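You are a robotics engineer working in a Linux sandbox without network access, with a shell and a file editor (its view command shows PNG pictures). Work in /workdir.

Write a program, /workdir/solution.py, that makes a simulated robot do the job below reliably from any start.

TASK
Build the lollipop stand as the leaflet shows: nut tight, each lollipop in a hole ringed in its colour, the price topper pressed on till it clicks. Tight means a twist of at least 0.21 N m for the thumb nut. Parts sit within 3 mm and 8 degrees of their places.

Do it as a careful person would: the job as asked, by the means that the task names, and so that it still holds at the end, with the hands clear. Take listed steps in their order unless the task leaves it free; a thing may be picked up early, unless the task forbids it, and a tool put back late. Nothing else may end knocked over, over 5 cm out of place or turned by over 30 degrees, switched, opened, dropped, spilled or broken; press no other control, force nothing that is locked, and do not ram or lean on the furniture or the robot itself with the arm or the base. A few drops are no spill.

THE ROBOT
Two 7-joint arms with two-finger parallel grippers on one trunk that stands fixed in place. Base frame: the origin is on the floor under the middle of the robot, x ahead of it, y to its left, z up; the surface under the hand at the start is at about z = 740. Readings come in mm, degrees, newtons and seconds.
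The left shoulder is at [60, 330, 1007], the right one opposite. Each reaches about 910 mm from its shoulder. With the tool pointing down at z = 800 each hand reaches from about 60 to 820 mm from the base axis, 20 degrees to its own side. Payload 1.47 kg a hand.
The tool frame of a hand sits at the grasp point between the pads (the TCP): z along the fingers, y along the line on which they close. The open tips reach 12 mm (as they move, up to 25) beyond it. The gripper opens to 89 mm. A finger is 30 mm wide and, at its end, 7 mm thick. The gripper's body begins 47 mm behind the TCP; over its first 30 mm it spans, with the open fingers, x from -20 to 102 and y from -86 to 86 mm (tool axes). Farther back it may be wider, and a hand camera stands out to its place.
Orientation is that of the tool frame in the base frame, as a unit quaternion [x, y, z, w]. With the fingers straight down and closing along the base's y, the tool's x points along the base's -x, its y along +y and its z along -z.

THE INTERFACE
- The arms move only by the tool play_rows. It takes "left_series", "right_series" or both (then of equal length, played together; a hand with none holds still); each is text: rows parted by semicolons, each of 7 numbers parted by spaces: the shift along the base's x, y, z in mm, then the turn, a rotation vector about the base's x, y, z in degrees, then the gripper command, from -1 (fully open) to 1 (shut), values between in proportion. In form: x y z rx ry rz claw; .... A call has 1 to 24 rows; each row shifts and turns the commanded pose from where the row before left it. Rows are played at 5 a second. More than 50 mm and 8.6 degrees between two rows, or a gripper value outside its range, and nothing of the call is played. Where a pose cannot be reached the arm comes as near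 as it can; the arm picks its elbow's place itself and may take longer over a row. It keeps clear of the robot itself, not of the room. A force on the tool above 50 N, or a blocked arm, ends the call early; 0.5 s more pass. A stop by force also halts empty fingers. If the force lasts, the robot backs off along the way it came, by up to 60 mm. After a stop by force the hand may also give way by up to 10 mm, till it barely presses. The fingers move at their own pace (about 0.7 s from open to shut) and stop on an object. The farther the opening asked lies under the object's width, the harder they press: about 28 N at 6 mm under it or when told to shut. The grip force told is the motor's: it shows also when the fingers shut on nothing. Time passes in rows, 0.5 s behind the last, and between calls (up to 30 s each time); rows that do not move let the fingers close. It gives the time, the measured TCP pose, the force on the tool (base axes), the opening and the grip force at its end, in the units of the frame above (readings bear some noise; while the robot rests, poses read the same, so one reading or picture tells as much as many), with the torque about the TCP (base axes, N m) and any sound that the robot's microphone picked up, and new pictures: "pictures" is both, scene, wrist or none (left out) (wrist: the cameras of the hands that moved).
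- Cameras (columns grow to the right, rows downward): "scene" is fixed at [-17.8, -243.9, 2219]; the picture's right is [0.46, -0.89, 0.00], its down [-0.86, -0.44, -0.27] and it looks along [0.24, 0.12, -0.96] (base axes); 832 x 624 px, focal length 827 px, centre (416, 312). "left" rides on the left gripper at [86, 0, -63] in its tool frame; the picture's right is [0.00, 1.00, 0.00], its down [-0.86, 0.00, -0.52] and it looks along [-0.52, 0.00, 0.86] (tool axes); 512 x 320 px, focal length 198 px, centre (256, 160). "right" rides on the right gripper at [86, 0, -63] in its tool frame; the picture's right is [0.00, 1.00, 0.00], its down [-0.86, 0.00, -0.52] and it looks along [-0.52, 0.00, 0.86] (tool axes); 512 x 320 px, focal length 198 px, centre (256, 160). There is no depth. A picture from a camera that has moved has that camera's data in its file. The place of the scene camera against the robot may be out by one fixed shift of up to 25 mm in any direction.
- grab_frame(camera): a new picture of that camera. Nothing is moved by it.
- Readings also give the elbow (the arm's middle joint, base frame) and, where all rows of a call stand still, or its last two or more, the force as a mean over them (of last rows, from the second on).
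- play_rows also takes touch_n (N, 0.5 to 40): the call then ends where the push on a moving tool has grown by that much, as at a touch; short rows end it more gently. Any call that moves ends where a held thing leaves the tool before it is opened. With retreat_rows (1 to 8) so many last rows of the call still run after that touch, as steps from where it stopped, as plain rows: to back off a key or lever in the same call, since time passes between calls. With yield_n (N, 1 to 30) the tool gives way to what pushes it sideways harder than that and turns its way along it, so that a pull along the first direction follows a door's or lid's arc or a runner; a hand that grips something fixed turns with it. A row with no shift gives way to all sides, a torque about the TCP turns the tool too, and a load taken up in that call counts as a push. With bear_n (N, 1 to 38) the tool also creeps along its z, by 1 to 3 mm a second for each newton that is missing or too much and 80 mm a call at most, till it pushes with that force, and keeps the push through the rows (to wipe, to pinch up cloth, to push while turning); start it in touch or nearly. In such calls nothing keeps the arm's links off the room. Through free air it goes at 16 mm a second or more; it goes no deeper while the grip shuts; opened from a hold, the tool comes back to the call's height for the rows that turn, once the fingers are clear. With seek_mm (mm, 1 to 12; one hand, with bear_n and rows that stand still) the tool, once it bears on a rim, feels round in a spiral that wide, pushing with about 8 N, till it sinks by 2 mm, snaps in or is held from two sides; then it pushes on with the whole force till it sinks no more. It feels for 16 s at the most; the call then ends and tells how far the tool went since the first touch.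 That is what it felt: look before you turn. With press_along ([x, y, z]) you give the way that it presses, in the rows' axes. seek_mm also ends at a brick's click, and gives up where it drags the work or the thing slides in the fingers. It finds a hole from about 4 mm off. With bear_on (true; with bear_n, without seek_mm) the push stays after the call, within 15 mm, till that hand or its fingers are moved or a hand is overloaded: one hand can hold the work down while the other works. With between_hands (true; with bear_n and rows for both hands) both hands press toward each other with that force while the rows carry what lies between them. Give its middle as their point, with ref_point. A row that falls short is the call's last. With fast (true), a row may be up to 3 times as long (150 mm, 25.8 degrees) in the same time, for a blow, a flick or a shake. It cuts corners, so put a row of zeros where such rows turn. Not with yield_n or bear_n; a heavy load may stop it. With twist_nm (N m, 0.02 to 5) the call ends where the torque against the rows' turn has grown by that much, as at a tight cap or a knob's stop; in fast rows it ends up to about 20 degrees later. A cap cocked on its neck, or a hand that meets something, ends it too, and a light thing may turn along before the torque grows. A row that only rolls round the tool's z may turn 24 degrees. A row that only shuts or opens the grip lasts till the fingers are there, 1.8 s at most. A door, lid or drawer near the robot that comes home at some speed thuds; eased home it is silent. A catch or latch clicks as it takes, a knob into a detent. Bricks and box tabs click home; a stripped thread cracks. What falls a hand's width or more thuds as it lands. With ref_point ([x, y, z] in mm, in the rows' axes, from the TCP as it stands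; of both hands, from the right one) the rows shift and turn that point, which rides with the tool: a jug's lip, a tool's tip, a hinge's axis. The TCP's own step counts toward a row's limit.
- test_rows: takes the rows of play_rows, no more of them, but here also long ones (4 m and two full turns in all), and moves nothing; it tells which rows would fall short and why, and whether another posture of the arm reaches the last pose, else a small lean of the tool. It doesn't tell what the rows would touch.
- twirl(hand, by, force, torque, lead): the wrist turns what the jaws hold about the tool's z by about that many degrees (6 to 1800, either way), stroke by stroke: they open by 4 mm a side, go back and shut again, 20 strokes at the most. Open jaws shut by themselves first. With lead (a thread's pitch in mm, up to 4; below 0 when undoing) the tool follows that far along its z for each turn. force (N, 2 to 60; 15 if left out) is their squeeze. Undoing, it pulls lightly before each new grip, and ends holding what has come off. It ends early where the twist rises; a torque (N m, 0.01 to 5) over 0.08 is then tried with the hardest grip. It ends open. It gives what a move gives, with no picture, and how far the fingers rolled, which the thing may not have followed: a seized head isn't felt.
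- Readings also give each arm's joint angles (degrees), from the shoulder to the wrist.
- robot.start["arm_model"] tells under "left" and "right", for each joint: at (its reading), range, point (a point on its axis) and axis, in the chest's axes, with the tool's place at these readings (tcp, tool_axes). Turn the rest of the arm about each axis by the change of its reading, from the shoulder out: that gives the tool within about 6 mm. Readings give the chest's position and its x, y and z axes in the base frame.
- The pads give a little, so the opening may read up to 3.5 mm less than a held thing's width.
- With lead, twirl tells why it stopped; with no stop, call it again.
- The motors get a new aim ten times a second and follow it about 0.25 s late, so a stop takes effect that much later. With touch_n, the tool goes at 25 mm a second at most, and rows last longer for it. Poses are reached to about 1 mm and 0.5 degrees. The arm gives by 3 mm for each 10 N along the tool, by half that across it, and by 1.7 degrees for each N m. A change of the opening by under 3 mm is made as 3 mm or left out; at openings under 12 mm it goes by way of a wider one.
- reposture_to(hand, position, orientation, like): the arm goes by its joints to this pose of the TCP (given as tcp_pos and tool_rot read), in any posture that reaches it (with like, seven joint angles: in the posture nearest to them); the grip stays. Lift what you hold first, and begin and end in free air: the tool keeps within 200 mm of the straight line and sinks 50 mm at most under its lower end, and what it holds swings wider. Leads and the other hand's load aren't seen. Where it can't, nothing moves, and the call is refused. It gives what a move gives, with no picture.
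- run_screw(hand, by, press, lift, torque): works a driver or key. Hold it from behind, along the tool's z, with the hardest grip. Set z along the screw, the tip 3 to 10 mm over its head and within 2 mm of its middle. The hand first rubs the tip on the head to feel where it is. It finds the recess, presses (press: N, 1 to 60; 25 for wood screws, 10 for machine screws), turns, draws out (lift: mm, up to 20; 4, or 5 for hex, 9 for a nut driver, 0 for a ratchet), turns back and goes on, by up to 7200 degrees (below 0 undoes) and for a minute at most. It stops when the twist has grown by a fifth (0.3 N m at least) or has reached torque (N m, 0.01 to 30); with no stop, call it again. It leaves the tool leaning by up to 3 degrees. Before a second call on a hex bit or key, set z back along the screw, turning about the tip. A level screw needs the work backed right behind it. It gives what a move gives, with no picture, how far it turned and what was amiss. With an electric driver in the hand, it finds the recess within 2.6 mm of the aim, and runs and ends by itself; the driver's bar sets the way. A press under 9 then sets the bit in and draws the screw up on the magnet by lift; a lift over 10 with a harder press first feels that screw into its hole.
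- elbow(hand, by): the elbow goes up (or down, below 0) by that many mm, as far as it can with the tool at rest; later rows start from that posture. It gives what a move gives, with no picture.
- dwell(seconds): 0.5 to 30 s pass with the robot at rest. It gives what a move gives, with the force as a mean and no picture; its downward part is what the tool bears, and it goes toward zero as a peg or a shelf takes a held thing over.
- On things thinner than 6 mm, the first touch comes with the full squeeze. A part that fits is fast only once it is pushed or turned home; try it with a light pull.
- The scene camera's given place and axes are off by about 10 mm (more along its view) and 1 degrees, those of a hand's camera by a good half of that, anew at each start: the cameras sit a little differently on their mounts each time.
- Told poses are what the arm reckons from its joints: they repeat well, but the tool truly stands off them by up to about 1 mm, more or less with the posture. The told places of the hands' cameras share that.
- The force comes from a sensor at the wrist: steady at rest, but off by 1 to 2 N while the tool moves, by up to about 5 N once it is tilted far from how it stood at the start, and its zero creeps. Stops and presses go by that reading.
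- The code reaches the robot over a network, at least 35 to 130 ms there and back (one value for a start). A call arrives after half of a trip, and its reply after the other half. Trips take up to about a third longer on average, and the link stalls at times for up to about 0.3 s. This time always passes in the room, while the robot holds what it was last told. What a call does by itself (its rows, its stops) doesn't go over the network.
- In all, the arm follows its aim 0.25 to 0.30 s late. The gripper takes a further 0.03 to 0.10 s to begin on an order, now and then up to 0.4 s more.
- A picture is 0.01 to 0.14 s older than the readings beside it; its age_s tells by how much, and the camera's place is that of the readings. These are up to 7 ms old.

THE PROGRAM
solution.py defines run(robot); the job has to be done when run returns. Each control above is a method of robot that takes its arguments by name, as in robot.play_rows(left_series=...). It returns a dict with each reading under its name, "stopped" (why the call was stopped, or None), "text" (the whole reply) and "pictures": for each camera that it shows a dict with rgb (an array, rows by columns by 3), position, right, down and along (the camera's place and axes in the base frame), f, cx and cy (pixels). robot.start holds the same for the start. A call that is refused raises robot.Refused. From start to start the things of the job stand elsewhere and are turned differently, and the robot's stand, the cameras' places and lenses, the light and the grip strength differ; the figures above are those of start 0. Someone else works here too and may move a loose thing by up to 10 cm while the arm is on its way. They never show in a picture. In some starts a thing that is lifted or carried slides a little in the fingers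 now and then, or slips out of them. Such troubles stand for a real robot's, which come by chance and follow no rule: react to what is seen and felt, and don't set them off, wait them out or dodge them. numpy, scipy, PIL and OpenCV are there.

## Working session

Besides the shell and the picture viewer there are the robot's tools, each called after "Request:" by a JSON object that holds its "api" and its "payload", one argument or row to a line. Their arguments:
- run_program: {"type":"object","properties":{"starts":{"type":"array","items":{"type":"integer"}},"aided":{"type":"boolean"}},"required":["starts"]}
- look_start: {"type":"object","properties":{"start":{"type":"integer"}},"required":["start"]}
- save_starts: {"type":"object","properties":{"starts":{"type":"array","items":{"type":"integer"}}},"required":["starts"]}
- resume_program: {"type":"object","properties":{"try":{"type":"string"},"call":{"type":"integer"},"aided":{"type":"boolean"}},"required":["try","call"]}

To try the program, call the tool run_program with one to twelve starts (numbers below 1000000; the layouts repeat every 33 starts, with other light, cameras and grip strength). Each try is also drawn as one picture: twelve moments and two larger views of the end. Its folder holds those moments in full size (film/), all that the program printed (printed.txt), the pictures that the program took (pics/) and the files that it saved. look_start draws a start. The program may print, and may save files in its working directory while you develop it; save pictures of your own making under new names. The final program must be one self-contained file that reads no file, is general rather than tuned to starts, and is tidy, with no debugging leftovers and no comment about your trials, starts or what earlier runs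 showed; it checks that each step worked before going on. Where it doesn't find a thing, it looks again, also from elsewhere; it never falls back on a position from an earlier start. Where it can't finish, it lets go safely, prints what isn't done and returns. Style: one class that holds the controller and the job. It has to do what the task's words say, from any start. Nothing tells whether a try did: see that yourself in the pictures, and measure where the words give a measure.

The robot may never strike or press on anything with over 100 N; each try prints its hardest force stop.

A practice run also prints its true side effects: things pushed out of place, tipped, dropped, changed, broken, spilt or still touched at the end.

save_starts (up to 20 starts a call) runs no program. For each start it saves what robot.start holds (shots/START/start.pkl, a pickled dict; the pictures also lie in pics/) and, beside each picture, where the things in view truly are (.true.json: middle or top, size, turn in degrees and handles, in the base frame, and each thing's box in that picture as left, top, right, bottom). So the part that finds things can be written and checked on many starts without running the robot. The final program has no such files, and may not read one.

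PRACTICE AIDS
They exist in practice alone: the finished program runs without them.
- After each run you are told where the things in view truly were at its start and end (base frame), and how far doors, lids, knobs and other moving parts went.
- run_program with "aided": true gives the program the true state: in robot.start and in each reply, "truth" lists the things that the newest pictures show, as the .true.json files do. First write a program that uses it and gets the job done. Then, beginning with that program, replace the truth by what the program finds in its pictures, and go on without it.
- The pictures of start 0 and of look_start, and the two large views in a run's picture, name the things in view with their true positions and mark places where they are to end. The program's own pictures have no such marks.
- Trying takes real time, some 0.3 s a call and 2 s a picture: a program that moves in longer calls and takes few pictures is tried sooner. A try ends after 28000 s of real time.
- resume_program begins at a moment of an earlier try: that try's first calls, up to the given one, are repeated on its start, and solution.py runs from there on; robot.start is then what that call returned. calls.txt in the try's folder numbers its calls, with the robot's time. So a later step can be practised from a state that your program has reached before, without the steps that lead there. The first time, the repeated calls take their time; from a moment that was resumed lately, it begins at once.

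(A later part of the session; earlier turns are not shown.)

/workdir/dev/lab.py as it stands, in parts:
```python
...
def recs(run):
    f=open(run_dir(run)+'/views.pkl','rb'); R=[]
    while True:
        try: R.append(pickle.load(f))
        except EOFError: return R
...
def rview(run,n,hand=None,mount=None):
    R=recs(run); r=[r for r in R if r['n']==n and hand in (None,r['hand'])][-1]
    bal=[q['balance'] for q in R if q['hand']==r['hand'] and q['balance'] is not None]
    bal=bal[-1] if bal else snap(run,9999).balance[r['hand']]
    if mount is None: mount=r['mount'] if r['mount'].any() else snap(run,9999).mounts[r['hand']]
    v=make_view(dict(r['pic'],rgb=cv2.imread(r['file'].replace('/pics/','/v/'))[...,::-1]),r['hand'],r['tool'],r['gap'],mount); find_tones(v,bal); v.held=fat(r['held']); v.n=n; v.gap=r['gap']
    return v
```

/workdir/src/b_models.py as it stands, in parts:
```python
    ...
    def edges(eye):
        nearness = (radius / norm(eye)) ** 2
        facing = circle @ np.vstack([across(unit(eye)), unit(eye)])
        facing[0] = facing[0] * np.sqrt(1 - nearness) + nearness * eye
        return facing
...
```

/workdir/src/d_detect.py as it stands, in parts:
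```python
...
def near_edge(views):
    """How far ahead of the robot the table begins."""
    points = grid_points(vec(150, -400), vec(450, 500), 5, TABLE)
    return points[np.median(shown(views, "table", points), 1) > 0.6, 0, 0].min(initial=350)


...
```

```bash
cd /workdir && cat src/p_job.py
```

```text
    # ------------------------------------------------------------ the column

    def lying(self, kind):
        things = [t for t in self.loose if t.kind == kind]
        if not things:
            raise Setback(f"no {kind} is to be seen")
        return things

    def holes(self, colour):
        """The free holes ringed in a colour: each as its tier's place in the stack and its ring's number."""
        return [(k, n) for k, part in enumerate(self.stack) for n, ring in enumerate(RINGS.get(part.kind, ()))
                if ring[0] == colour and (k, n) not in self.planted]

    def standing(self, hole):
        """A lollipop as it stands in a hole."""
        colour = RINGS[self.stack[hole[0]].kind][hole[1]][0]
        return make_thing(colour, self.hole_place(hole) + (STICK - HOLE_DEPTH) * UP, DOWN)

    def hole_place(self, hole):
        part = self.stack[hole[0]]
        return part.place + part.rot @ RINGS[part.kind][hole[1]][1]

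    def finished_solid(self):
        """The stand as it will be."""
        foot = self.stack[0]
        parts = [make_thing(kind, foot.place + seat * UP, foot.rot) for kind, seat, _ in COLUMN]
        return solid_of([foot, *parts, *(make_thing(colour, p.place + p.rot @ at + (STICK - HOLE_DEPTH) * UP, DOWN)
                                         for p in parts for colour, at in RINGS.get(p.kind, ()))])

    def crowding(self):
        """The loose parts that the finished stand would cover or keep the hands from."""
        axis, stand = self.stack[0].place, self.finished_solid()
        fixed = solid_of([t for t in self.loose if t.kind in FIXTURES])
        for thing in self.loose:
            near = norm(solid_of([thing])[:, :2] - axis[:2]).min()
            if thing.kind not in (*FIXTURES, "large tier") and near < 190:
                if near < 104 or best_grasp(self.arms, all_grasps(thing), np.r_[stand, fixed], limit=4) is None:
                    yield thing

    def make_room(self):
        """Moves aside what lies too near the foot, while the hands can still get at it."""
        for _ in range(8):
            thing = next((t for t in self.crowding() if best_grasp(self.arms, all_grasps(t), self.solid(t))), None)
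            if thing is None:
                return
            self.relocate(thing, HANDS if thing.kind in LYING else ["left"])

    def plan_threading(self, kind, seat, leans):
        """The best part of a kind, with a grasp that brings it onto the post; and the hands that reach the post."""
        foot, yaws = self.stack[0], np.arange(0, 360, 10)
        solid = solid_of(self.loose + self.stack[1:]) if leans[0] else self.solid()
        costs = {(h, lean): delivery_costs(self.arms[h], [upright_grip(kind, foot.place + seat * UP, yaw, lean) for yaw in yaws],
                                           50, solid, POST_TOP + 15 - seat) + 0.5 * (h not in self.sighted)
                 for h in HANDS for lean in leans}

        def sequel_for(thing):
            def sequel(hand, grasp):
                spins = yaws - grasp.yaw
                if kind in RINGS:
                    spins = azimuth(foot.rot[:, 0]) - azimuth(thing.rot[:, 0]) + np.arange(0, 360, 90)
                dear = costs[hand, grasp.lean][np.round((grasp.yaw + spins) / 10).astype(int) % len(yaws)]
                dear = dear + np.abs(wrap(spins)) / 300
                return dear.min(), spins[dear.argmin()]
            return sequel
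        plans = [(best_grasp(self.arms, upright_grasps(t, leans), self.solid(t), sequel_for(t)), t) for t in self.lying(kind)]
        able = [h for h in HANDS if any(np.isfinite(costs[h, lean]).any() for lean in leans)]
        return *min(plans, key=lambda plan: plan[0].cost if plan[0] else np.inf), able

    def thread(self, kind, seat, leans):
        """Brings a part down the post onto its seat."""
        self.sight_stand("left")
        if kind == "large tier":
            self.make_room()
        for _ in range(7):
            grasp, thing, able = self.plan_threading(kind, seat, leans)
            if not able:
                raise Setback("no hand reaches the post")
            if grasp is None:
                self.relocate(thing, able[:1])
            elif grasp.hand not in self.sighted:
                self.sight_stand(grasp.hand)
            elif self.pick(thing, grasp):
                break
        else:
            raise Setback(f"no hand can bring the {kind} to the post")
        hand = grasp.hand
        yaw = azimuth(self.carried(hand).rot[:, 0]) + grasp.plan
        if kind in RINGS:
            yaw += wrap(azimuth(self.stack[0].rot[:, 0]) - yaw, 90)
        self.travel(hand, self.on_post(hand, POST_TOP + 15, yaw), look=True)
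        self.check_stand(hand)
        self.lower(hand, seat, yaw)
        self.stack.append(make_thing(kind, self.stack[0].place + seat * UP, turn(azimuth(self.carried(hand).rot[:, 0]) * UP)))
        if kind == "nut" and self.holding(hand):
            self.screw(hand)
        else:
            self.release(hand, 50)
        self.leave_post(hand)

    def leave_post(self, hand):
        self.shift(hand, (TABLE + POST_TOP + 45 - self.aim[hand][0][2]) * UP, step=25, look=True)
        self.check_stand(hand)

    def on_post(self, hand, height, yaw):
        """The tool's pose that holds its part upright on the post's axis."""
        return compose((self.stack[0].place + height * UP, turn(yaw * UP)), inverse(pose_of(self.held[hand])))

    def check_stand(self, hand):
        """Checks the stand's place by a hand's newest picture, as far as its load leaves the stand in sight."""
        gauge = self.gauges()[-1]
        seen = fit([altered(gauge, views=[self.view_past_load(hand)])], (8, 4, 2, 1.5))
        if seen.sighted >= 40 and (seen.support < 0.3 or norm(seen.place - gauge.place) > 5):
            raise Setback("the stand is not where it was")

    def lower(self, hand, seat, yaw):
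        """Lowers a held part over the stud and along the post till it bears on its seat, or slips down to it."""
        held, twists, stalls = self.held[hand], [7, -7, 14, -14, 22, -22, 30, -30, 38, -38, 45], 0
        end = seat + 7 * (held.kind == "nut")
        self.settle(hand, self.on_post(hand, POST_TOP + 3, yaw), held.place)
        self.check_load(hand)
        while self.holding(hand):
            height = self.height(hand)
            if height < end - 9:
                raise Setback(f"the {held.kind} met no seat")
            if stalls == 3 or norm((self.carried(hand).place - self.stack[0].place)[:2]) > 11:
                raise Setback(f"the {held.kind} does not go down the post")
            goal, step = next((goal, step) for goal, step in ((POST_TOP - 8, 2), (max(TAPER[1], end + 6), 5),
                                                              (max(TAPER[0], end + 6), 3), (end + 6, 5), (end - 12, 2))
                              if goal < height - 2)
            if not self.shift(hand, (goal - height) * UP, step=step, touch_n=4) or not self.holding(hand):
                continue
            height = self.height(hand)
            if height < end + 2.5:
                return
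            self.move(hand, rest=3, bear_n=5, seek_mm=4 + 2 * stalls if height > POST_TOP - 6 else 2, press_along=[0, 0, -1])
            if self.height(hand) < height - 2:
                stalls = 0
            elif height < min(end + 12, POST_TOP - 8):
                return
            elif held.kind in RINGS and TAPER[0] < height < TAPER[1] and twists:
                self.shift(hand, (TAPER[1] - height) * UP, step=5)
                self.settle(hand, self.on_post(hand, TAPER[1], yaw + twists.pop(0)), held.place)
            else:
                stalls += 1
                self.shift(hand, 4 * UP)
                self.settle(hand, self.on_post(hand, height + 4, yaw), held.place)

    def height(self, hand):
        """How high over the table a hand has its load."""
        return self.carried(hand).place[2] - TABLE

    def screw(self, hand):
        """Turns the nut between the fingers down the thread till it is tight."""
        self.held[hand] = None
        for _ in range(6):
            stopped = self.call("twirl", hand=hand, by=1080, force=20, torque=TIGHT, lead=PITCH)["stopped"]
            self.aim[hand], self.gap[hand] = self.pose(hand), self.opening(hand)
            if stopped and "torque asked for" in stopped:
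                self.tight = True
                return
        raise Setback("the nut does not come tight")

    def tighten(self):
        """Takes hold again of a nut that sits loose on the stud, and tightens it."""
        nut = altered(self.stack[-1], place=self.stack[-1].place + 5 * UP)
        grasp = best_grasp(self.arms, upright_grasps(nut, (0,)), solid_of(self.loose + self.stack[:-2]))
        if grasp is None:
            raise Setback("no hand reaches the nut")
        if grasp.hand not in self.sighted:
            return self.sight_stand(grasp.hand)
        self.park(OTHER[grasp.hand])
        self.gap[grasp.hand] = grasp.opening
        self.travel(grasp.hand, raised(grasp.pose, HOVER), look=True)
        self.check_stand(grasp.hand)
        self.settle(grasp.hand, raised(grasp.pose, 25))
        if self.shift(grasp.hand, -25 * UP, step=5, touch_n=4) or not self.pinch(grasp.hand, grasp.width):
            raise self.mishap(grasp.hand, grasp.pose, "the fingers did not close on the nut")
        self.screw(grasp.hand)
        self.leave_post(grasp.hand)

    # --------------------------------------------------------- the lollipops

    def plan_passing(self, kind, targets):
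        """The best thing of a kind, with a grasp from which it can be stood at one of the targets.

        The targets are places for the thing, by a key each. A thing that lies has to pass to the other hand."""
        solid, ends = self.solid(), {}
        yaws = np.arange(0, 360, 15) if kind in COLOURS else azimuth(self.stack[0].rot[:, 0]) + np.arange(0, 360, 90)
        for hand in HANDS:
            for lean in STANDING_LEANS:
                options = [(key, (place - rot @ axial_grip(kind, lean)[0], rot))
                           for key, place in targets.items() for rot in (tool_axes(yaw, lean) for yaw in yaws)]
                costs = delivery_costs(self.arms[hand], [pose for _, pose in options], 36, solid, 50)
                if kind in COLOURS:
                    mouths = np.array([self.hole_place(hole) for hole, _ in options])
                    costs += blindness([raised(pose, HOLE_DEPTH + 8) for _, pose in options], mouths, solid)
                ends[hand, lean] = costs.min() + abs(lean + 5) / 15 + 0.5 * (hand not in self.sighted), options[costs.argmin()]

        def sequel_for(thing):
            def sequel(hand, grasp):
                if on_socket(thing):
                    cost, (key, pose) = ends[hand, grasp.lean]
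                    return cost, (hand, grasp.lean, None, key, pose)
                giving, best = compose(inverse(pose_of(thing)), grasp.pose), (np.inf, None)
                for lean in STANDING_LEANS:
                    cost, (key, pose) = ends[OTHER[hand], lean]
                    for taking in taking_poses(kind, giving, lean) if cost < best[0] else ():
                        total = cost + tightness(passing_room(giving, grasp.width + 22, taking), 15, 5)
                        best = min(best, (total, (OTHER[hand], lean, taking, key, pose)), key=lambda entry: entry[0])
                return best
            return sequel
        best = None, self.lying(kind)[0]
        for thing in self.lying(kind):
            grasps = stick_grasps if kind in COLOURS else sign_grasps if on_socket(thing) else socket_grasps
            grasp = best_grasp(self.arms, grasps(thing), self.solid(thing), sequel_for(thing), best[0].cost if best[0] else np.inf)
            best = (grasp, thing) if grasp else best
        return best

    def fetch(self, kind, targets):
        """Gets a lollipop or the topper into the hand that is to stand it. Gives the hand, the target's key and the pose."""
        for _ in range(8):
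            grasp, thing = self.plan_passing(kind, targets())
            if grasp is None:
                self.relocate(thing, HANDS)
                continue
            hand, lean, taking, key, pose = grasp.plan
            if hand not in self.sighted:
                self.sight_stand(hand)
            elif self.pick(thing, grasp):
                if hand != grasp.hand:
                    self.hand_over(grasp.hand, lean, taking)
                return hand, key, pose
        raise Setback(f"no hand can bring the {kind} to the stand")

    def plant(self, colour):
        """Stands a lollipop in a free hole of its colour."""
        hand, hole, pose = self.fetch(colour, lambda: {hole: self.standing(hole).place for hole in self.holes(colour)})
        self.held[hand].slack = vec(1.2, 0.3, 3.5, 0.02, 0.02, 0.02)
        self.travel(hand, raised(pose, HOLE_DEPTH + 30), look=True)
        toward = unit(pose[1][:, 0] * vec(1, 1, 0))
        for offset in (0, 0, 2, -2, 3.5, -3.5):
            views = [self.view_past_load(hand)]
            self.aim_stick(hand, self.find_ring(hole, views), pose[1])
            if self.insert(hand, self.find_ring(hole, views + [self.view_past_load(hand)]) + offset * toward, pose[1]):
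                break
        else:
            raise self.mishap(hand, pose, f"the {colour} lollipop does not go into its hole")
        self.release(hand, 38)
        self.shift(hand, 45 * UP, step=15, look=True)
        self.planted.add(hole)
        if shows(self.standing(hole), [self.view(hand)]) is False:
            raise Setback(f"the {colour} lollipop does not stand in its hole")

    def find_ring(self, hole, views):
        """The place of a hole, by its ring in some views."""
        lollipop = self.standing(hole)
        ring = fit([altered(lollipop, place=self.hole_place(hole), rot=np.eye(3), parts=[spot(lollipop.kind, 9.25, 0)],
                            solid=beads(0 * UP), slack=ROUND, views=views)], (7, 4, 2, 1.5))
        if ring.support < 0.4:
            raise Setback(f"the {lollipop.kind} ring is not where it was")
        return ring.place

    def insert(self, hand, mouth, rot):
        """Lowers the held stick into a hole, and tells whether it bears on the bottom.

        If it meets the tier's top instead, that tells just how far it stands out from the hand, and it is lifted again."""
        tip, pose = self.stick_pose(hand, mouth, rot)
        self.move(hand, raised(pose, 13), step=12)
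        self.settle(hand, raised(pose, 7), tip)
        touched = self.shift(hand, -(HOLE_DEPTH + 14) * UP, step=2.5, touch_n=3)
        self.check_load(hand)
        depth, held = pose[0][2] - self.pose(hand)[0][2], self.held[hand]
        if touched and depth > 7:
            return True
        if touched:
            self.held[hand] = altered(held, place=held.place - (depth + 1) * held.rot[:, 2], slack=vec(2, 0.3, 0.3, 0.02, 0.02, 0.02))
        self.shift(hand, (max(depth, 0) + 26) * UP, step=10, look=True)
        return False

    def aim_stick(self, hand, mouth, rot):
        """Holds a lollipop's tip before plain wood beside a hole, where it shows best, and measures how it points."""
        view, held, solid = self.view(hand), self.held[hand], self.solid()
        tip, (_, upright) = self.stick_pose(hand, mouth, rot)
        sight = unit(upright @ (CAMERA - tip))
        spots = mouth + np.concatenate([away * heading(np.arange(0, 360, 20.0)) for away in (18, 24)])
        patch = slab(14, 8, 0, 3)[:, :3] @ turn(azimuth(sight) * UP).T - 3 * unit(sight * vec(1, 1, 0))
        tips = spots + 18 / sight[2] * sight
        poses = [(place - upright @ tip, upright) for place in tips]
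        axis = self.stack[0].place[:2]
        overhang = norm((spots[:, None] + patch)[..., :2] - axis).max(1) - norm(mouth[:2] - axis) - 9
        costs = (30 * (1 - shown([view], "wood", spots[:, None] + patch).mean(1)) + np.maximum(overhang, 0) / 2 + norm(tips - mouth) / 15
                 + blindness(poses, tips, solid) + tightness(self.room_at(hand, poses, solid, cKDTree(solid[:, :3])), 10, 4))
        if np.isfinite(costs.min()):
            self.move(hand, poses[costs.argmin()], step=15, look=True)
        view = self.view(hand)
        view = in_frame(view, *view.tool)
        head = fit([altered(held, views=[view])], (6, 3, 2, 1.5)).place
        way, clarity = held_stick(view, head, held.rot[:, 2])
        self.held[hand] = put(held, (head, frame(way, EX) if clarity > 0.2 else held.rot))
        if norm(rot @ self.held[hand].rot[:, 2] + UP) > 0.25:
            raise Setback(f"the {held.kind} lollipop sits askew in the fingers")

    def stick_pose(self, hand, target, rot):
        """A held stick's tip in the tool frame, and the tool's pose, near some axes, that stands it upright at a target."""
        held = self.held[hand]
        tip, rot = held.place + STICK * held.rot[:, 2], swing(rot @ held.rot[:, 2], -UP) @ rot
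        return tip, (target - rot @ tip, rot)

    # ------------------------------------------------------------ the topper

    def crown(self):
        """Presses the price topper onto the stud till it clicks.

        It first sets the socket's rim on the stud, to feel how far the socket stands out from the hand."""
        hand, _, (place, rot) = self.fetch("topper", lambda: {"stud": self.stack[0].place + STUD * UP})
        self.travel(hand, raised((place, rot), 45), look=True)
        self.check_stand(hand)
        view = self.view(hand)
        self.find_socket(hand, view)
        self.touch_stud(hand, rot, 8 * rot[:, 1], 10)
        self.held[hand].place = self.held[hand].place + (POST_TOP - self.height(hand)) * UP @ rot
        self.find_socket(hand, view)
        self.sounds = ""
        for reach in (4, 7, 10):
            self.shift(hand, (POST_TOP + 4 - self.height(hand)) * UP, step=5)
            self.touch_stud(hand, rot, 0 * UP, 4)
            self.move(hand, rest=8, bear_n=8, press_along=[0, 0, -1])
            if self.height(hand) > POST_TOP - 4:
                self.move(hand, rest=3, bear_n=8, seek_mm=reach, press_along=[0, 0, -1])
            if self.height(hand) < POST_TOP - 4:
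                break
        else:
            raise Setback("the topper does not go onto the stud")
        self.press_home(hand)
        self.stack.append(put(self.held[hand], (self.stack[0].place + STUD * UP, self.carried(hand).rot)))
        self.release(hand, 30)
        self.shift(hand, 60 * UP, step=15)

    def find_socket(self, hand, view):
        """Measures in a view how far the held topper's socket lies off the tool's axis."""
        held = self.held[hand]
        socket = fit([altered(held, parts=held.parts[:1], views=[in_frame(view, *view.tool)],
                              slack=vec(4, 0.5, 0.02, 0.02, 0.02, 0.02))], (6, 4, 2, 1.5))
        if socket.support < 0.3:
            raise Setback("the topper sits askew in the fingers")
        self.held[hand] = put(held, pose_of(socket))

    def touch_stud(self, hand, rot, aside, height):
        """Lowers the topper, from a height over the stud and so far aside of it, till it touches."""
        socket = self.held[hand].place
        self.settle(hand, (self.stack[0].place + (POST_TOP + height) * UP + aside - rot @ socket, rot), socket)
        touched = self.shift(hand, -(height + 12) * UP, step=2, touch_n=3)
        self.check_load(hand)
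        if not touched:
            raise Setback("the topper does not meet the stud")

    def press_home(self, hand):
        """Presses ever harder on the topper till it snaps; failing that, tries with a light pull whether it is fast."""
        for force in (16, 24, 32, 38, 38):
            if "snap" in self.sounds:
                break
            self.move(hand, rest=10, bear_n=force, press_along=[0, 0, -1])
        height = self.height(hand)
        self.move(hand, rest=6, bear_n=1, press_along=[0, 0, -1])
        if "snap" not in self.sounds:
            self.shift(hand, 8 * UP, step=1, touch_n=3)
            if self.height(hand) > height + 2:
                raise Setback("the topper does not click")

    # --------------------------------------------------------------- the job

    def back_off(self, hand):
        """Takes a hand straight up from whatever it was at."""
        if self.held[hand] is None:
            self.grip(hand, max(self.gap[hand], min(self.opening(hand) + 15, 50)))
        place = self.aim[hand][0]
        near = self.stack and norm(place[:2] - self.stack[0].place[:2]) < 130
        clear = TABLE + (POST_TOP + (105 if self.held[hand] is not None else 70) if near else 110)
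        if place[2] < clear:
            self.shift(hand, (clear - place[2]) * UP, step=20)

    def free_hands(self):
        """Lays down what the hands hold, and parks them."""
        for hand in HANDS:
            self.back_off(hand)
        for hand in sorted(HANDS, key=lambda h: self.held[h] is not None):
            if self.held[hand] is not None:
                self.lay_down(hand)
            self.park(hand)

    def persist(self, done, step, *arguments):
        """Works at a step till it is done; after a setback it frees the hands and takes a fresh look at everything."""
        setbacks, troubled = 0, False
        while troubled or not done():
            try:
                if troubled:
                    self.free_hands()
                    self.survey()
                    troubled = False
                else:
                    step(*arguments)
                    setbacks, self.vacated = 0, []
            except TROUBLES as trouble:
                print(f"Setback: {trouble}.")
                setbacks, troubled = setbacks + 1, True
                if setbacks > PATIENCE:
                    raise

    def undone(self):
        """What is still to do."""
        tasks = [f"put the {kind} on the post" for kind, _, _ in COLUMN[max(len(self.stack) - 1, 0):]]
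        tasks += ["tighten the nut"] * (not self.tight)
        for colour in COLOURS:
            count = COUNTS[colour] - sum(t.kind == colour for t in self.built())
            tasks += [f"stand {count} {colour} lollipop(s)"] * (count > 0)
        return tasks + ["press the topper on"] * (len(self.stack) < len(COLUMN) + 2)

    def work(self):
        """Does the leaflet's steps in their order, looks the stand over, and makes good what is missing."""
        self.persist(lambda: self.stack, self.find_foot)
        for count, part in enumerate(COLUMN, 2):
            self.persist(lambda: len(self.stack) >= count, self.thread, *part)
        self.persist(lambda: self.tight, self.tighten)
        for _ in range(3):
            for colour in COLOURS:
                self.persist(lambda: not self.holes(colour), self.plant, colour)
            self.persist(lambda: len(self.stack) > len(COLUMN) + 1, self.crown)
            self.free_hands()
            self.survey()
            if not any(self.holes(colour) for colour in COLOURS):
                return

    def find_foot(self):
        self.survey()
        if not self.stack:
            raise Setback("the stand's foot is not to be seen")

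    def let_go(self):
        """Sets a load that found no better place down gently, right below its hand."""
        for hand in HANDS:
            if self.held[hand] is not None:
                self.shift(hand, (TABLE - self.aim[hand][0][2]) * UP, step=5, touch_n=2.5)
                self.release(hand, 50)
                self.back_off(hand)

    def build(self):
        """Does the job, leaves the hands empty and clear, and tells what is not done."""
        for stage in (self.work, self.free_hands, self.let_go):
            try:
                stage()
            except TROUBLES as trouble:
                print(f"Stopping: {trouble}.")
        print("Not done: " + "; ".join(self.undone()) + "." if self.undone() else "The stand is built.")


def run(robot):
    StandBuilder(robot).build()
```

```bash
cd /workdir && cat src/n_seeing.py src/o_handling.py; cat tmp/t1.py; grep -n "near_edge" -A16 src/c_vision.py src/d_detect.py
```

```text
    # ---------------------------------------------------------------- seeing

    def view(self, hand):
        """A hand camera's newest picture."""
        if hand not in (self.state["pictures"] or {}):
            self.move(hand, look=True)
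        view = make_view(self.state["pictures"][hand], hand, self.pose(hand), self.opening(hand), self.mounts[hand])
        if hand in self.balance:
            find_tones(view, self.balance[hand])
        return view

    def view_past_load(self, hand):
        return behind(self.view(hand), [self.carried(hand)] if self.held[hand] is not None else [])

    def built(self):
        return self.stack + [self.standing(hole) for hole in self.planted]

    def solid(self, without=None):
        return solid_of([t for t in self.loose + self.built() if t is not without])

    def carried(self, hand):
        """What a hand holds, where it is now."""
        return put(self.held[hand], compose(self.pose(hand), pose_of(self.held[hand])))

    def gauges(self):
        """The topmost two of the parts that show well where the stand is."""
        return [t for t in self.stack if t.kind in GAUGES][-2:]

    def follow(self, fits):
        """Moves the stand to where fits of its gauges show it. Each tier has play on the post, and so a turn of its own."""
        for gauge, seen in zip(self.gauges(), fits):
            if credibility(seen) > 0.5:
                spin = wrap(azimuth(seen.rot[:, 0]) - azimuth(gauge.rot[:, 0]), 90) * (gauge.kind in RINGS)
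                for part in [gauge, self.stack[0]] if gauge.kind == "large tier" and abs(spin) > 8 else [gauge]:
                    part.rot = turn(spin * UP) @ part.rot
                for part in self.stack:
                    part.place = vec(*seen.place[:2], part.place[2])

    def find_stand(self, views, region):
        """Finds the stand again by its widest part, wherever in a region it has got to. Gives how far that is."""
        widest = self.stack[2 * (len(self.stack) > 2)]
        was = widest.place
        places = [(was, 0)] + candidates(views, widest.kind, region, 2, was[2])
        seen = max((examine(views, widest.kind, place, yaw, level=was[2]) for place, yaw in places), key=lambda t: t.support)
        if credibility(seen) < 0.5:
            raise Setback("the stand is not to be seen")
        self.follow([examine(views, t.kind, vec(*seen.place[:2], t.place[2]), 0, level=t.place[2]) for t in self.gauges()])
        return norm(widest.place - was)

    def scan(self, passes):
        """Pictures of the table from above, taken with both hands."""
        views, solid = [], self.solid()
        self.gap = dict.fromkeys(HANDS, FULL_GAP)
        for x, yaw, stops in passes:
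            for y in stops:
                height = 1010 + 50 * (len(self.stack) > len(COLUMN) + 1)
                poses = {h: (vec(x, y - 300 + 300 * SIDE[h], height), tool_axes(yaw, -31)) for h in HANDS}
                if min(clearance(pose, FULL_GAP, solid) for pose in poses.values()) > 25:
                    self.play({h: self.route(h, poses[h], height) for h in HANDS}, look=True)
                    views += [self.view(h) for h in HANDS]
        return views

    def calibrate(self, views):
        """Learns each camera's colour cast and mounting, and where the table begins, from the first pictures of it."""
        for hand in HANDS:
            self.balance[hand] = table_colour([v for v in views if v.hand == hand])
        for view in views:
            find_tones(view, self.balance[view.hand])
        marks = [altered(t, views=views) for t in detect(views, ("foot", "large tier", "block"), WHOLE_TABLE, rough=True)]
        fit(marks, (14, 8, 5, 3, 2), self.mounts)
        self.references = detect(views, [k for k in SEARCH if k not in COLOURS], WHOLE_TABLE)
        self.references = [t for t in self.references if t.kind not in ("leaflet", "topper", "peg block")]
        fit(self.references, (3, 2), self.mounts)
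        self.edge = near_edge(views)

    def missing(self):
        known = [t.kind for t in self.loose + self.built()]
        return [kind for kind, count in COUNTS.items() if known.count(kind) < count]

    def count_planted(self, views):
        """Notes in which holes some views show a lollipop."""
        for hole in [*self.planted, *(hole for colour in COLOURS for hole in self.holes(colour))]:
            stands = shows(self.standing(hole), views)
            if stands:
                self.planted.add(hole)
            elif stands is False:
                self.planted.discard(hole)

    def survey(self):
        """Finds everything on the table; while something is missing, looks again from elsewhere."""
        views = []
        for passes in SURVEYS:
            views = views[-12:] + self.scan(passes)
            if not self.balance:
                self.calibrate(views)
            if not self.stack:
                self.stack = detect(views, ["foot"], WHOLE_TABLE)
            elif self.find_stand(views, WHOLE_TABLE) > 4:
                self.sighted.clear()
            if len(self.stack) > len(COLUMN):
                self.count_planted(views)
            known = self.loose if passes is not SURVEYS[0] else []
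            found = detect(views, [k for k in SEARCH if k != "foot"], WHOLE_TABLE, self.built() + known)
            self.loose = known + found
            for thing in self.loose + self.stack:
                thing.views = []
            for thing in filter(vague, found):
                hand = "left" if thing.place[1] > 0 else "right"
                self.look_closer(hand, thing)
                self.park(hand)
            if not self.missing():
                return
        if len(self.stack) > 2 and set(self.missing()) & set(COLOURS):
            self.search_stand(views)

    def look_round(self, hand, target, distance, count, roofs=()):
        """Pictures of a place from several sides."""
        self.park(OTHER[hand])
        self.gap[hand] = FULL_GAP
        views = []
        for pose in viewpoints(self.arms[hand], target, distance, count, self.solid(), roofs):
            self.travel(hand, pose, look=True)
            views.append(self.view(hand))
        return views

    def roofs(self, place):
        """The stand's tiers that reach over a place."""
        return [t for t in self.stack if t.kind in RINGS and t.place[2] > place[2]
                and norm(t.place[:2] - place[:2]) < norm(t.solid[:, :2]).max() + HEAD]

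    def find_near(self, views, kinds, place):
        """Adds what views show round a place to the loose things: on the table, and on the tiers up to the place's height."""
        tiers, found = [t for t in self.stack if t.kind in RINGS], []
        for k, level in enumerate([TABLE] + [t.place[2] + 16 for t in tiers if t.place[2] < place[2]]):
            found += detect([behind(view, tiers[k:]) for view in views], kinds, (place[:2] - 150, place[:2] + 150),
                            self.loose + self.built() + found, level=level)
            found = [altered(t, views=[]) for t in found if t.stick > 0.12]
        self.loose += found
        return found

    def search_stand(self, views):
        """Looks for lollipops that have rolled under the stand's rim, or have fallen on its tiers."""
        axis = self.stack[0].place
        for hand in HANDS:
            for angle in vec(30, 90, 150) * SIDE[hand]:
                target = axis + 82 * heading(angle) + HEAD * UP
                views = views + self.look_round(hand, target, 230, 2, self.roofs(target))
        self.park(hand)
        self.find_near(views, COLOURS, axis + POST_TOP * UP)

    def look_closer(self, hand, thing):
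        """Finds a loose thing afresh from nearby, within the distance that it may have been moved; else gives None."""
        views = self.look_round(hand, thing.place, 230, 3, self.roofs(thing.place))
        self.loose = [t for t in self.loose if t is not thing]
        found = self.find_near(views, [thing.kind], vec(*thing.place[:2], thing.place[2] if thing.kind in COLOURS else TABLE))
        return min(found, key=lambda t: norm(t.place - thing.place), default=None)

    def sight_stand(self, hand):
        """Measures with one hand's camera just where the stand is and how it is turned."""
        for _ in range(3):
            if hand in self.sighted:
                return
            axis = self.stack[0].place
            views = self.look_round(hand, axis + 90 * UP, 215 + 40 * bool(self.planted), 4)
            if self.find_stand(views, (axis[:2] - 150, axis[:2] + 150)) < 15:
                marks = [altered(t, views=views) for t in self.gauges()]
                fit(self.references + marks, (5, 3, 2, 1.5), self.mounts)
                if credibility(marks[-1]) < 0.8:
                    raise Setback("the stand is not to be seen")
                self.references = self.references[:9] + marks
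                self.follow(marks)
                if marks[-1].kind == "foot":
                    self.stack[0].rot = turn(post_yaw(views, self.stack[0].place) * UP)
                self.sighted.add(hand)
        if hand not in self.sighted:
            raise Setback("the stand does not stay where it is")

    # -------------------------------------------------------------- handling

    def holding(self, hand):
        return self.opening(hand) > self.held[hand].width - 3

    def check_load(self, hand):
        held = self.held[hand]
        if held is not None and not self.holding(hand):
            self.held[hand] = None
            raise Setback(f"the {held.kind} has slipped out of the {hand} hand")

    def pinch(self, hand, width, **options):
        """Closes the fingers, and tells whether they have something of this width between them."""
        self.grip(hand, width - 10, **options)
        return width - 2.5 < self.opening(hand) < width + 2.5

    def approach(self, thing, grasp):
        """Brings a hand over a thing for a last look, and gives the thing as it shows; None if it lies otherwise than thought."""
        hand, hover = grasp.hand, raised(grasp.pose, HOVER)
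        self.park(OTHER[hand])
        self.gap[hand] = max(grasp.opening, 44 * (clearance(hover, 44, self.solid()) > 8))
        self.travel(hand, hover, grasp.pose, look=True)
        seen = refit(thing, [self.view(hand)])
        if seen is None or norm(seen.place - thing.place) > 8:
            seen = self.look_closer(hand, thing)
            if seen is None:
                raise Setback(f"the {thing.kind} is not where it was")
            if norm(seen.place - thing.place) > 4 or norm(seen.rot[:, 2] - thing.rot[:, 2]) > 0.1:
                return None
            self.loose = [thing if t is seen else t for t in self.loose]
            self.gap[hand] = grasp.opening
            self.travel(hand, hover, grasp.pose)
        if self.gap[hand] != grasp.opening:
            self.grip(hand, grasp.opening)
        return altered(seen, place=thing.place) if norm(seen.place - thing.place) < 2.5 else seen

    def pick(self, thing, grasp):
        """Takes a thing off the table, unless it turns out to lie otherwise. Tells whether it did."""
        hand, seen = grasp.hand, self.approach(thing, grasp)
        if seen is None:
            return False
        spin = turn(rotvec(seen.rot @ thing.rot.T) * UP) if thing.kind in LYING else np.eye(3)
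        pose = (seen.place - thing.place) * vec(1, 1, 0) + thing.place + spin @ (grasp.pose[0] - thing.place), spin @ grasp.pose[1]
        if descent_room(pose, grasp.opening, grasp.width, self.solid(thing)) < 0.1:
            pose = grasp.pose
        if thing.kind in LYING and not on_socket(thing):
            pose = shying(pose, grasp, seen, [t for t in self.loose if t is not thing] + self.built())
        self.move(hand, raised(pose, 32))
        self.shift(hand, (pose[0] - self.pose(hand)[0]) * vec(0.7, 0.7, 0) + (pose[0][2] - self.aim[hand][0][2]) * UP, step=5, touch_n=5)
        if self.pose(hand)[0][2] > pose[0][2] + 3:
            raise self.mishap(hand, pose, f"the fingers met something on their way to the {thing.kind}")
        if not self.pinch(hand, grasp.width):
            raise self.mishap(hand, pose, f"the fingers did not close on the {thing.kind}")
        self.loose = [t for t in self.loose if t is not thing]
        self.take(hand, seen, grasp.width)
        self.lift(hand)
        return True

    def take(self, hand, thing, width):
        """Notes how a thing sits between the fingers that have just closed on it, which centre it and line up its stem."""
        place, rot = compose(inverse(self.pose(hand)), pose_of(thing))
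        if abs(rot[1, 2]) < 0.65:
            place = place * vec(1, 0, 1)
            if thing.kind == "topper" or width < HEAD:
                rot = swing(rot[:, 2], unit(rot[:, 2] * vec(1, 0, 1))) @ rot
        self.held[hand] = altered(thing, place=place, rot=rot, width=width, views=[])

    def lift(self, hand):
        """Lifts what a hand has taken, drawing it out first if it lies under the stand's rim."""
        body, axis = solid_of([self.carried(hand)]), self.stack[0].place
        under = 98 - (norm(body[:, :2] - axis[:2]) - body[:, 3]).min()
        if len(self.stack) > 2 and under > 0 and body[:, 2].min() < TABLE + 30:
            self.shift(hand, 4 * UP)
            self.shift(hand, under * unit((self.aim[hand][0] - axis) * vec(1, 1, 0)), step=10)
        self.shift(hand, 12 * UP, step=6)
        self.shift(hand, (HOVER - 12) * UP, step=25)
        self.check_load(hand)

    def release(self, hand, gap):
        self.held[hand] = None
        self.grip(hand, gap)

    def lay_down(self, hand, users=()):
        """Lays what a hand holds on a free part of the table that the users' hands reach well."""
        held = self.held[hand]
        gap = min(held.width + 18, 50)
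        solid = np.r_[self.solid(), solid_of(self.vacated)]
        pose = free_spot(self.arms, hand, users or [hand], held, self.pose(hand), gap, solid, self.stack[0].place, self.edge)
        if pose is None:
            raise Setback(f"there is no room to lay the {held.kind} down")
        self.travel(hand, raised(pose, HOVER), pose)
        self.move(hand, raised(pose, 14), step=25)
        self.move(hand, raised(pose, -6), step=3, touch_n=2.5)
        self.check_load(hand)
        self.loose.append(at_rest(self.carried(hand)))
        self.release(hand, gap)
        self.shift(hand, HOVER * UP, step=25)

    def relocate(self, thing, users):
        """Moves a thing to where it is easier to take; if no hand gets at it, moves a neighbour that is in the way."""
        near = [t for t in self.loose if t.kind not in FIXTURES and distance(t, thing) < 50]
        for leeway, other in product((0, 1.2), sorted(near, key=lambda t: (t is not thing, distance(t, thing)))):
            grasp = best_grasp(self.arms, all_grasps(other), self.solid(other) - vec(0, 0, 0, leeway))
            if grasp is not None:
                if self.pick(other, grasp):
                    self.vacated.append(other)
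                    self.lay_down(grasp.hand, users)
                return
        raise Setback(f"no hand can take the {thing.kind}")

    def hand_over(self, giver, lean, taking):
        """Passes a lollipop or the topper to the other hand, which takes it by its upper end."""
        taker, held = OTHER[giver], self.held[giver]
        giving = meeting(self.arms, giver, held, taking, self.solid(), self.edge)
        if giving is None:
            raise Setback("the hands find no place to meet")
        self.travel(giver, giving)
        width, opening, standoff = (SIGN_WIDTH, 30, 60) if held.kind == "topper" else (2 * HEAD, 45, 45)
        self.gap[taker] = opening
        expected = pose_of(self.carried(giver))
        self.travel(taker, backed(compose(expected, taking), standoff), compose(expected, taking))
        self.play({h: [self.aim[h]] for h in HANDS}, look=True)
        self.check_load(giver)
        slack = vec(3, 3, 5, 3, 3, 5) if held.kind == "topper" else vec(3, 3, 5, 0.02, 0.02, 0.02)
        seen = fit([altered(held, place=0 * UP, rot=np.eye(3), slack=slack,
                            views=[in_frame(self.view(h), *expected) for h in HANDS])], (10, 6, 3, 2))
        if seen.support < 0.3:
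            raise Setback(f"the {held.kind} does not sit in the {giver} hand as it should")
        pose = compose(compose(expected, pose_of(seen)), taking)
        self.move(taker, backed(pose, standoff - 10))
        self.shift(taker, pose[0] - self.pose(taker)[0], step=5, touch_n=4)
        if norm(self.pose(taker)[0] - pose[0]) > 4 or not self.pinch(taker, width):
            self.grip(taker, opening)
            self.move(taker, backed(self.aim[taker], standoff))
            raise Setback(f"the {taker} hand did not get hold of the {held.kind}")
        self.held[taker] = altered(put(held, axial_grip(held.kind, lean)), width=width)
        self.release(giver, held.width + 22)
        self.move(giver, backed(self.aim[giver], 60), step=20)
        self.check_load(taker)
        self.park(giver)
exec(open('/workdir/dev/lab.py').read())
exec(''.join(open(f).read() for f in sorted(glob.glob('/workdir/src/[m-z]_*.py'))))
def builder(run,n):
    S=snap(run,n); B=StandBuilder.__new__(StandBuilder); st=S.raw['start']
    B.arms={h:arm_from_model(st['arm_model'][h],np.array(st['chest position']),np.array(st['chest axes'])) for h in HANDS}
    B.loose,B.stack,B.planted,B.sighted=S.loose,S.stack,set(S.planted),set(S.sighted); return B
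def sviews(run,n):
    R=[r for r in recs(run) if n<r['n']<=n+6]; return [rview(run,r['n'],r['hand']) for r in R]
import json
def plain_view(f):
    p=json.load(open(f.replace('.png','.json'))); p['rgb']=cv2.imread(f)[...,::-1]; hand=f[:-4].split('_')[-1]
    C=np.array([p['right'],p['down'],p['along']]).T; L=np.array([[0,1,0],[-.857,0,-.515],[-.515,0,.857]]).T
    R=Rotation.from_matrix(C@L.T).as_matrix()
    return make_view(p,hand,(np.array(p['position'])-R@CAMERA,R),88.8,np.zeros(6))
def plain_builder(run):
    B=StandBuilder.__new__(StandBuilder); B.balance={}; B.mounts={h:np.zeros(6) for h in HANDS}
    V=[plain_view(f) for f in sorted(glob.glob(run_dir(run)+'/pics/0*_[lr]*.png'))[2:14]]; B.calibrate(V); return B
def plain_views(B,run,ns):
    V=[plain_view(f) for n in ns for f in sorted(glob.glob(run_dir(run)+'/pics/%03d_[lr]*.png'%n))]
    for v in V: mount_view(v,B.mounts[v.hand]); find_tones(v,B.balance[v.hand])
    return V
src/d_detect.py:24:def near_edge(views):
src/d_detect.py-25-    """How far ahead of the robot the table begins."""
src/d_detect.py-26-    points = grid_points(vec(150, -400), vec(450, 500), 5, TABLE)
src/d_detect.py-27-    return points[np.median(shown(views, "table", points), 1) > 0.6, 0, 0].min(initial=350)
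src/d_detect.py-28-
src/d_detect.py-29-
src/d_detect.py-30-def blanked(views, things):
src/d_detect.py-31-    """The views, with the tones of these things wiped out."""
src/d_detect.py-32-    copies = []
src/d_detect.py-33-    for view in views:
src/d_detect.py-34-        tones = {tone: layer.copy() for tone, layer in view.tones.items()}
src/d_detect.py-35-        for thing in things:
src/d_detect.py-36-            printed = thing.kind in ("leaflet", "topper")
src/d_detect.py-37-            for part, points, _ in outline(view, thing):
src/d_detect.py-38-                for tone in (*COLOURS, "wood", "black", "pale") if printed else (part.tone,):
src/d_detect.py-39-                    paint_out(tones[tone], view, points, 3)
src/d_detect.py-40-            if thing.kind in COLOURS:
```

```bash
cd /workdir && mv dev/patch.py tmp/patch_drop2.py && cat > tmp/t15.py <<'EOF'
import sys,re,os
os.environ['OPENBLAS_NUM_THREADS']='1'
exec(open('/workdir/tmp/t1.py').read())
cv2.setNumThreads(1)
runs={}
for f in sorted(glob.glob('/workdir/runs/0*/log.txt')):
    t=open(f).read()
    if t.startswith('# survey @0') and t.count('# plant')>=12: runs[int(f.split('start')[1].split('/')[0])%33]=f.split('/')[3]
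E={}
for k,run in sorted(runs.items()):
    try:
        R=recs(run)[:12]; V=[rview(run,r['n'],r['hand']) for r in R]
    except Exception as e: print(run,e); continue
    E[k]=near_edge(V); print(k,run,E[k],flush=True)
pickle.dump(E,open('/workdir/tmp/edges.pkl','wb'))
EOF
time python tmp/t15.py; grep -n "def meeting" -A12 bak/src_038/e_planning.py; cat tmp/old.txt tmp/new.txt | head -20
```

```text
0 024_start33 275.0
1 018_start34 225.0
2 032_start68 275.0
3 032_start69 325.0
4 024_start37 325.0
5 022_start38 225.0
6 032_start72 275.0
7 028_start40 225.0
8 024_start41 225.0
9 032_start75 225.0
10 024_start43 225.0
11 032_start77 225.0
12 023_start45 275.0
13 023_start46 275.0
14 032_start80 225.0
15 023_start48 325.0
16 025_start49 225.0
17 025_start50 325.0
18 032_start84 275.0
21 025_start54 275.0
22 028_start55 225.0
24 028_start57 275.0
25 032_start91 275.0
26 032_start92 225.0
27 032_start93 275.0
28 028_start61 225.0
29 028_start62 325.0
30 028_start63 275.0
31 032_start97 225.0
32 028_start65 325.0
274:def meeting(arms, giver, held, taking, solid):
275-    """The giving hand's pose at which both arms meet most easily, low over a free part of the table."""
276-    taker, taking = OTHER[giver], compose(pose_of(held), taking)
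277-    pair = frame(UP + taking[1][:, 2], UP - taking[1][:, 2])
278-    options = [(vec(x, y, z), skew) for x in (340, 400, 460, 520) for y in range(-250, 301, 50)
279-               for z in (860, 910, 970, 1040) for skew in (0, 25, -25)]
280-    rots = {skew: frame(-UP, heading(skew - 90 * SIDE[giver])) @ pair.T for skew in (0, 25, -25)}
281-    poses = [(middle - rots[skew] @ held.place, rots[skew]) for middle, skew in options]
282-    costs = np.array([(z - 860) / 90 + ((x - 460) / 80) ** 2 + (y / 300) ** 2 + abs(skew) / 40 for (x, y, z), skew in options])
283-    costs += reach_costs(arms[giver], poses, solid) + reach_costs(arms[taker], [compose(p, taking) for p in poses], solid)
284-    tree, best, limit = cKDTree(solid[:, :3]), None, np.inf
285-    for k in np.argsort(costs):
286-        if costs[k] >= limit:
028_start62 669 Setback('no yellow is to be seen')
028_start62 692 Setback('no yellow is to be seen')
028_start62 716 Setback('no yellow is to be seen')
028_start62 740 Setback('no yellow is to be seen')
028_start62 765 Setback('no yellow is to be seen')
028_start62 789 Setback('no yellow is to be seen')
028_start62 813 Setback('no yellow is to be seen')
028_start62 838 Setback('no yellow is to be seen')
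028_start62 669 Setback('no yellow is to be seen')
028_start62 692 Setback('no yellow is to be seen')
028_start62 716 Setback('no yellow is to be seen')
028_start62 740 Setback('no yellow is to be seen')
028_start62 765 Setback('no yellow is to be seen')
028_start62 789 Setback('no yellow is to be seen')
028_start62 813 Setback('no yellow is to be seen')
028_start62 838 Setback('no yellow is to be seen')
real	0m7.398s
user	0m6.985s
sys	0m0.301s
```

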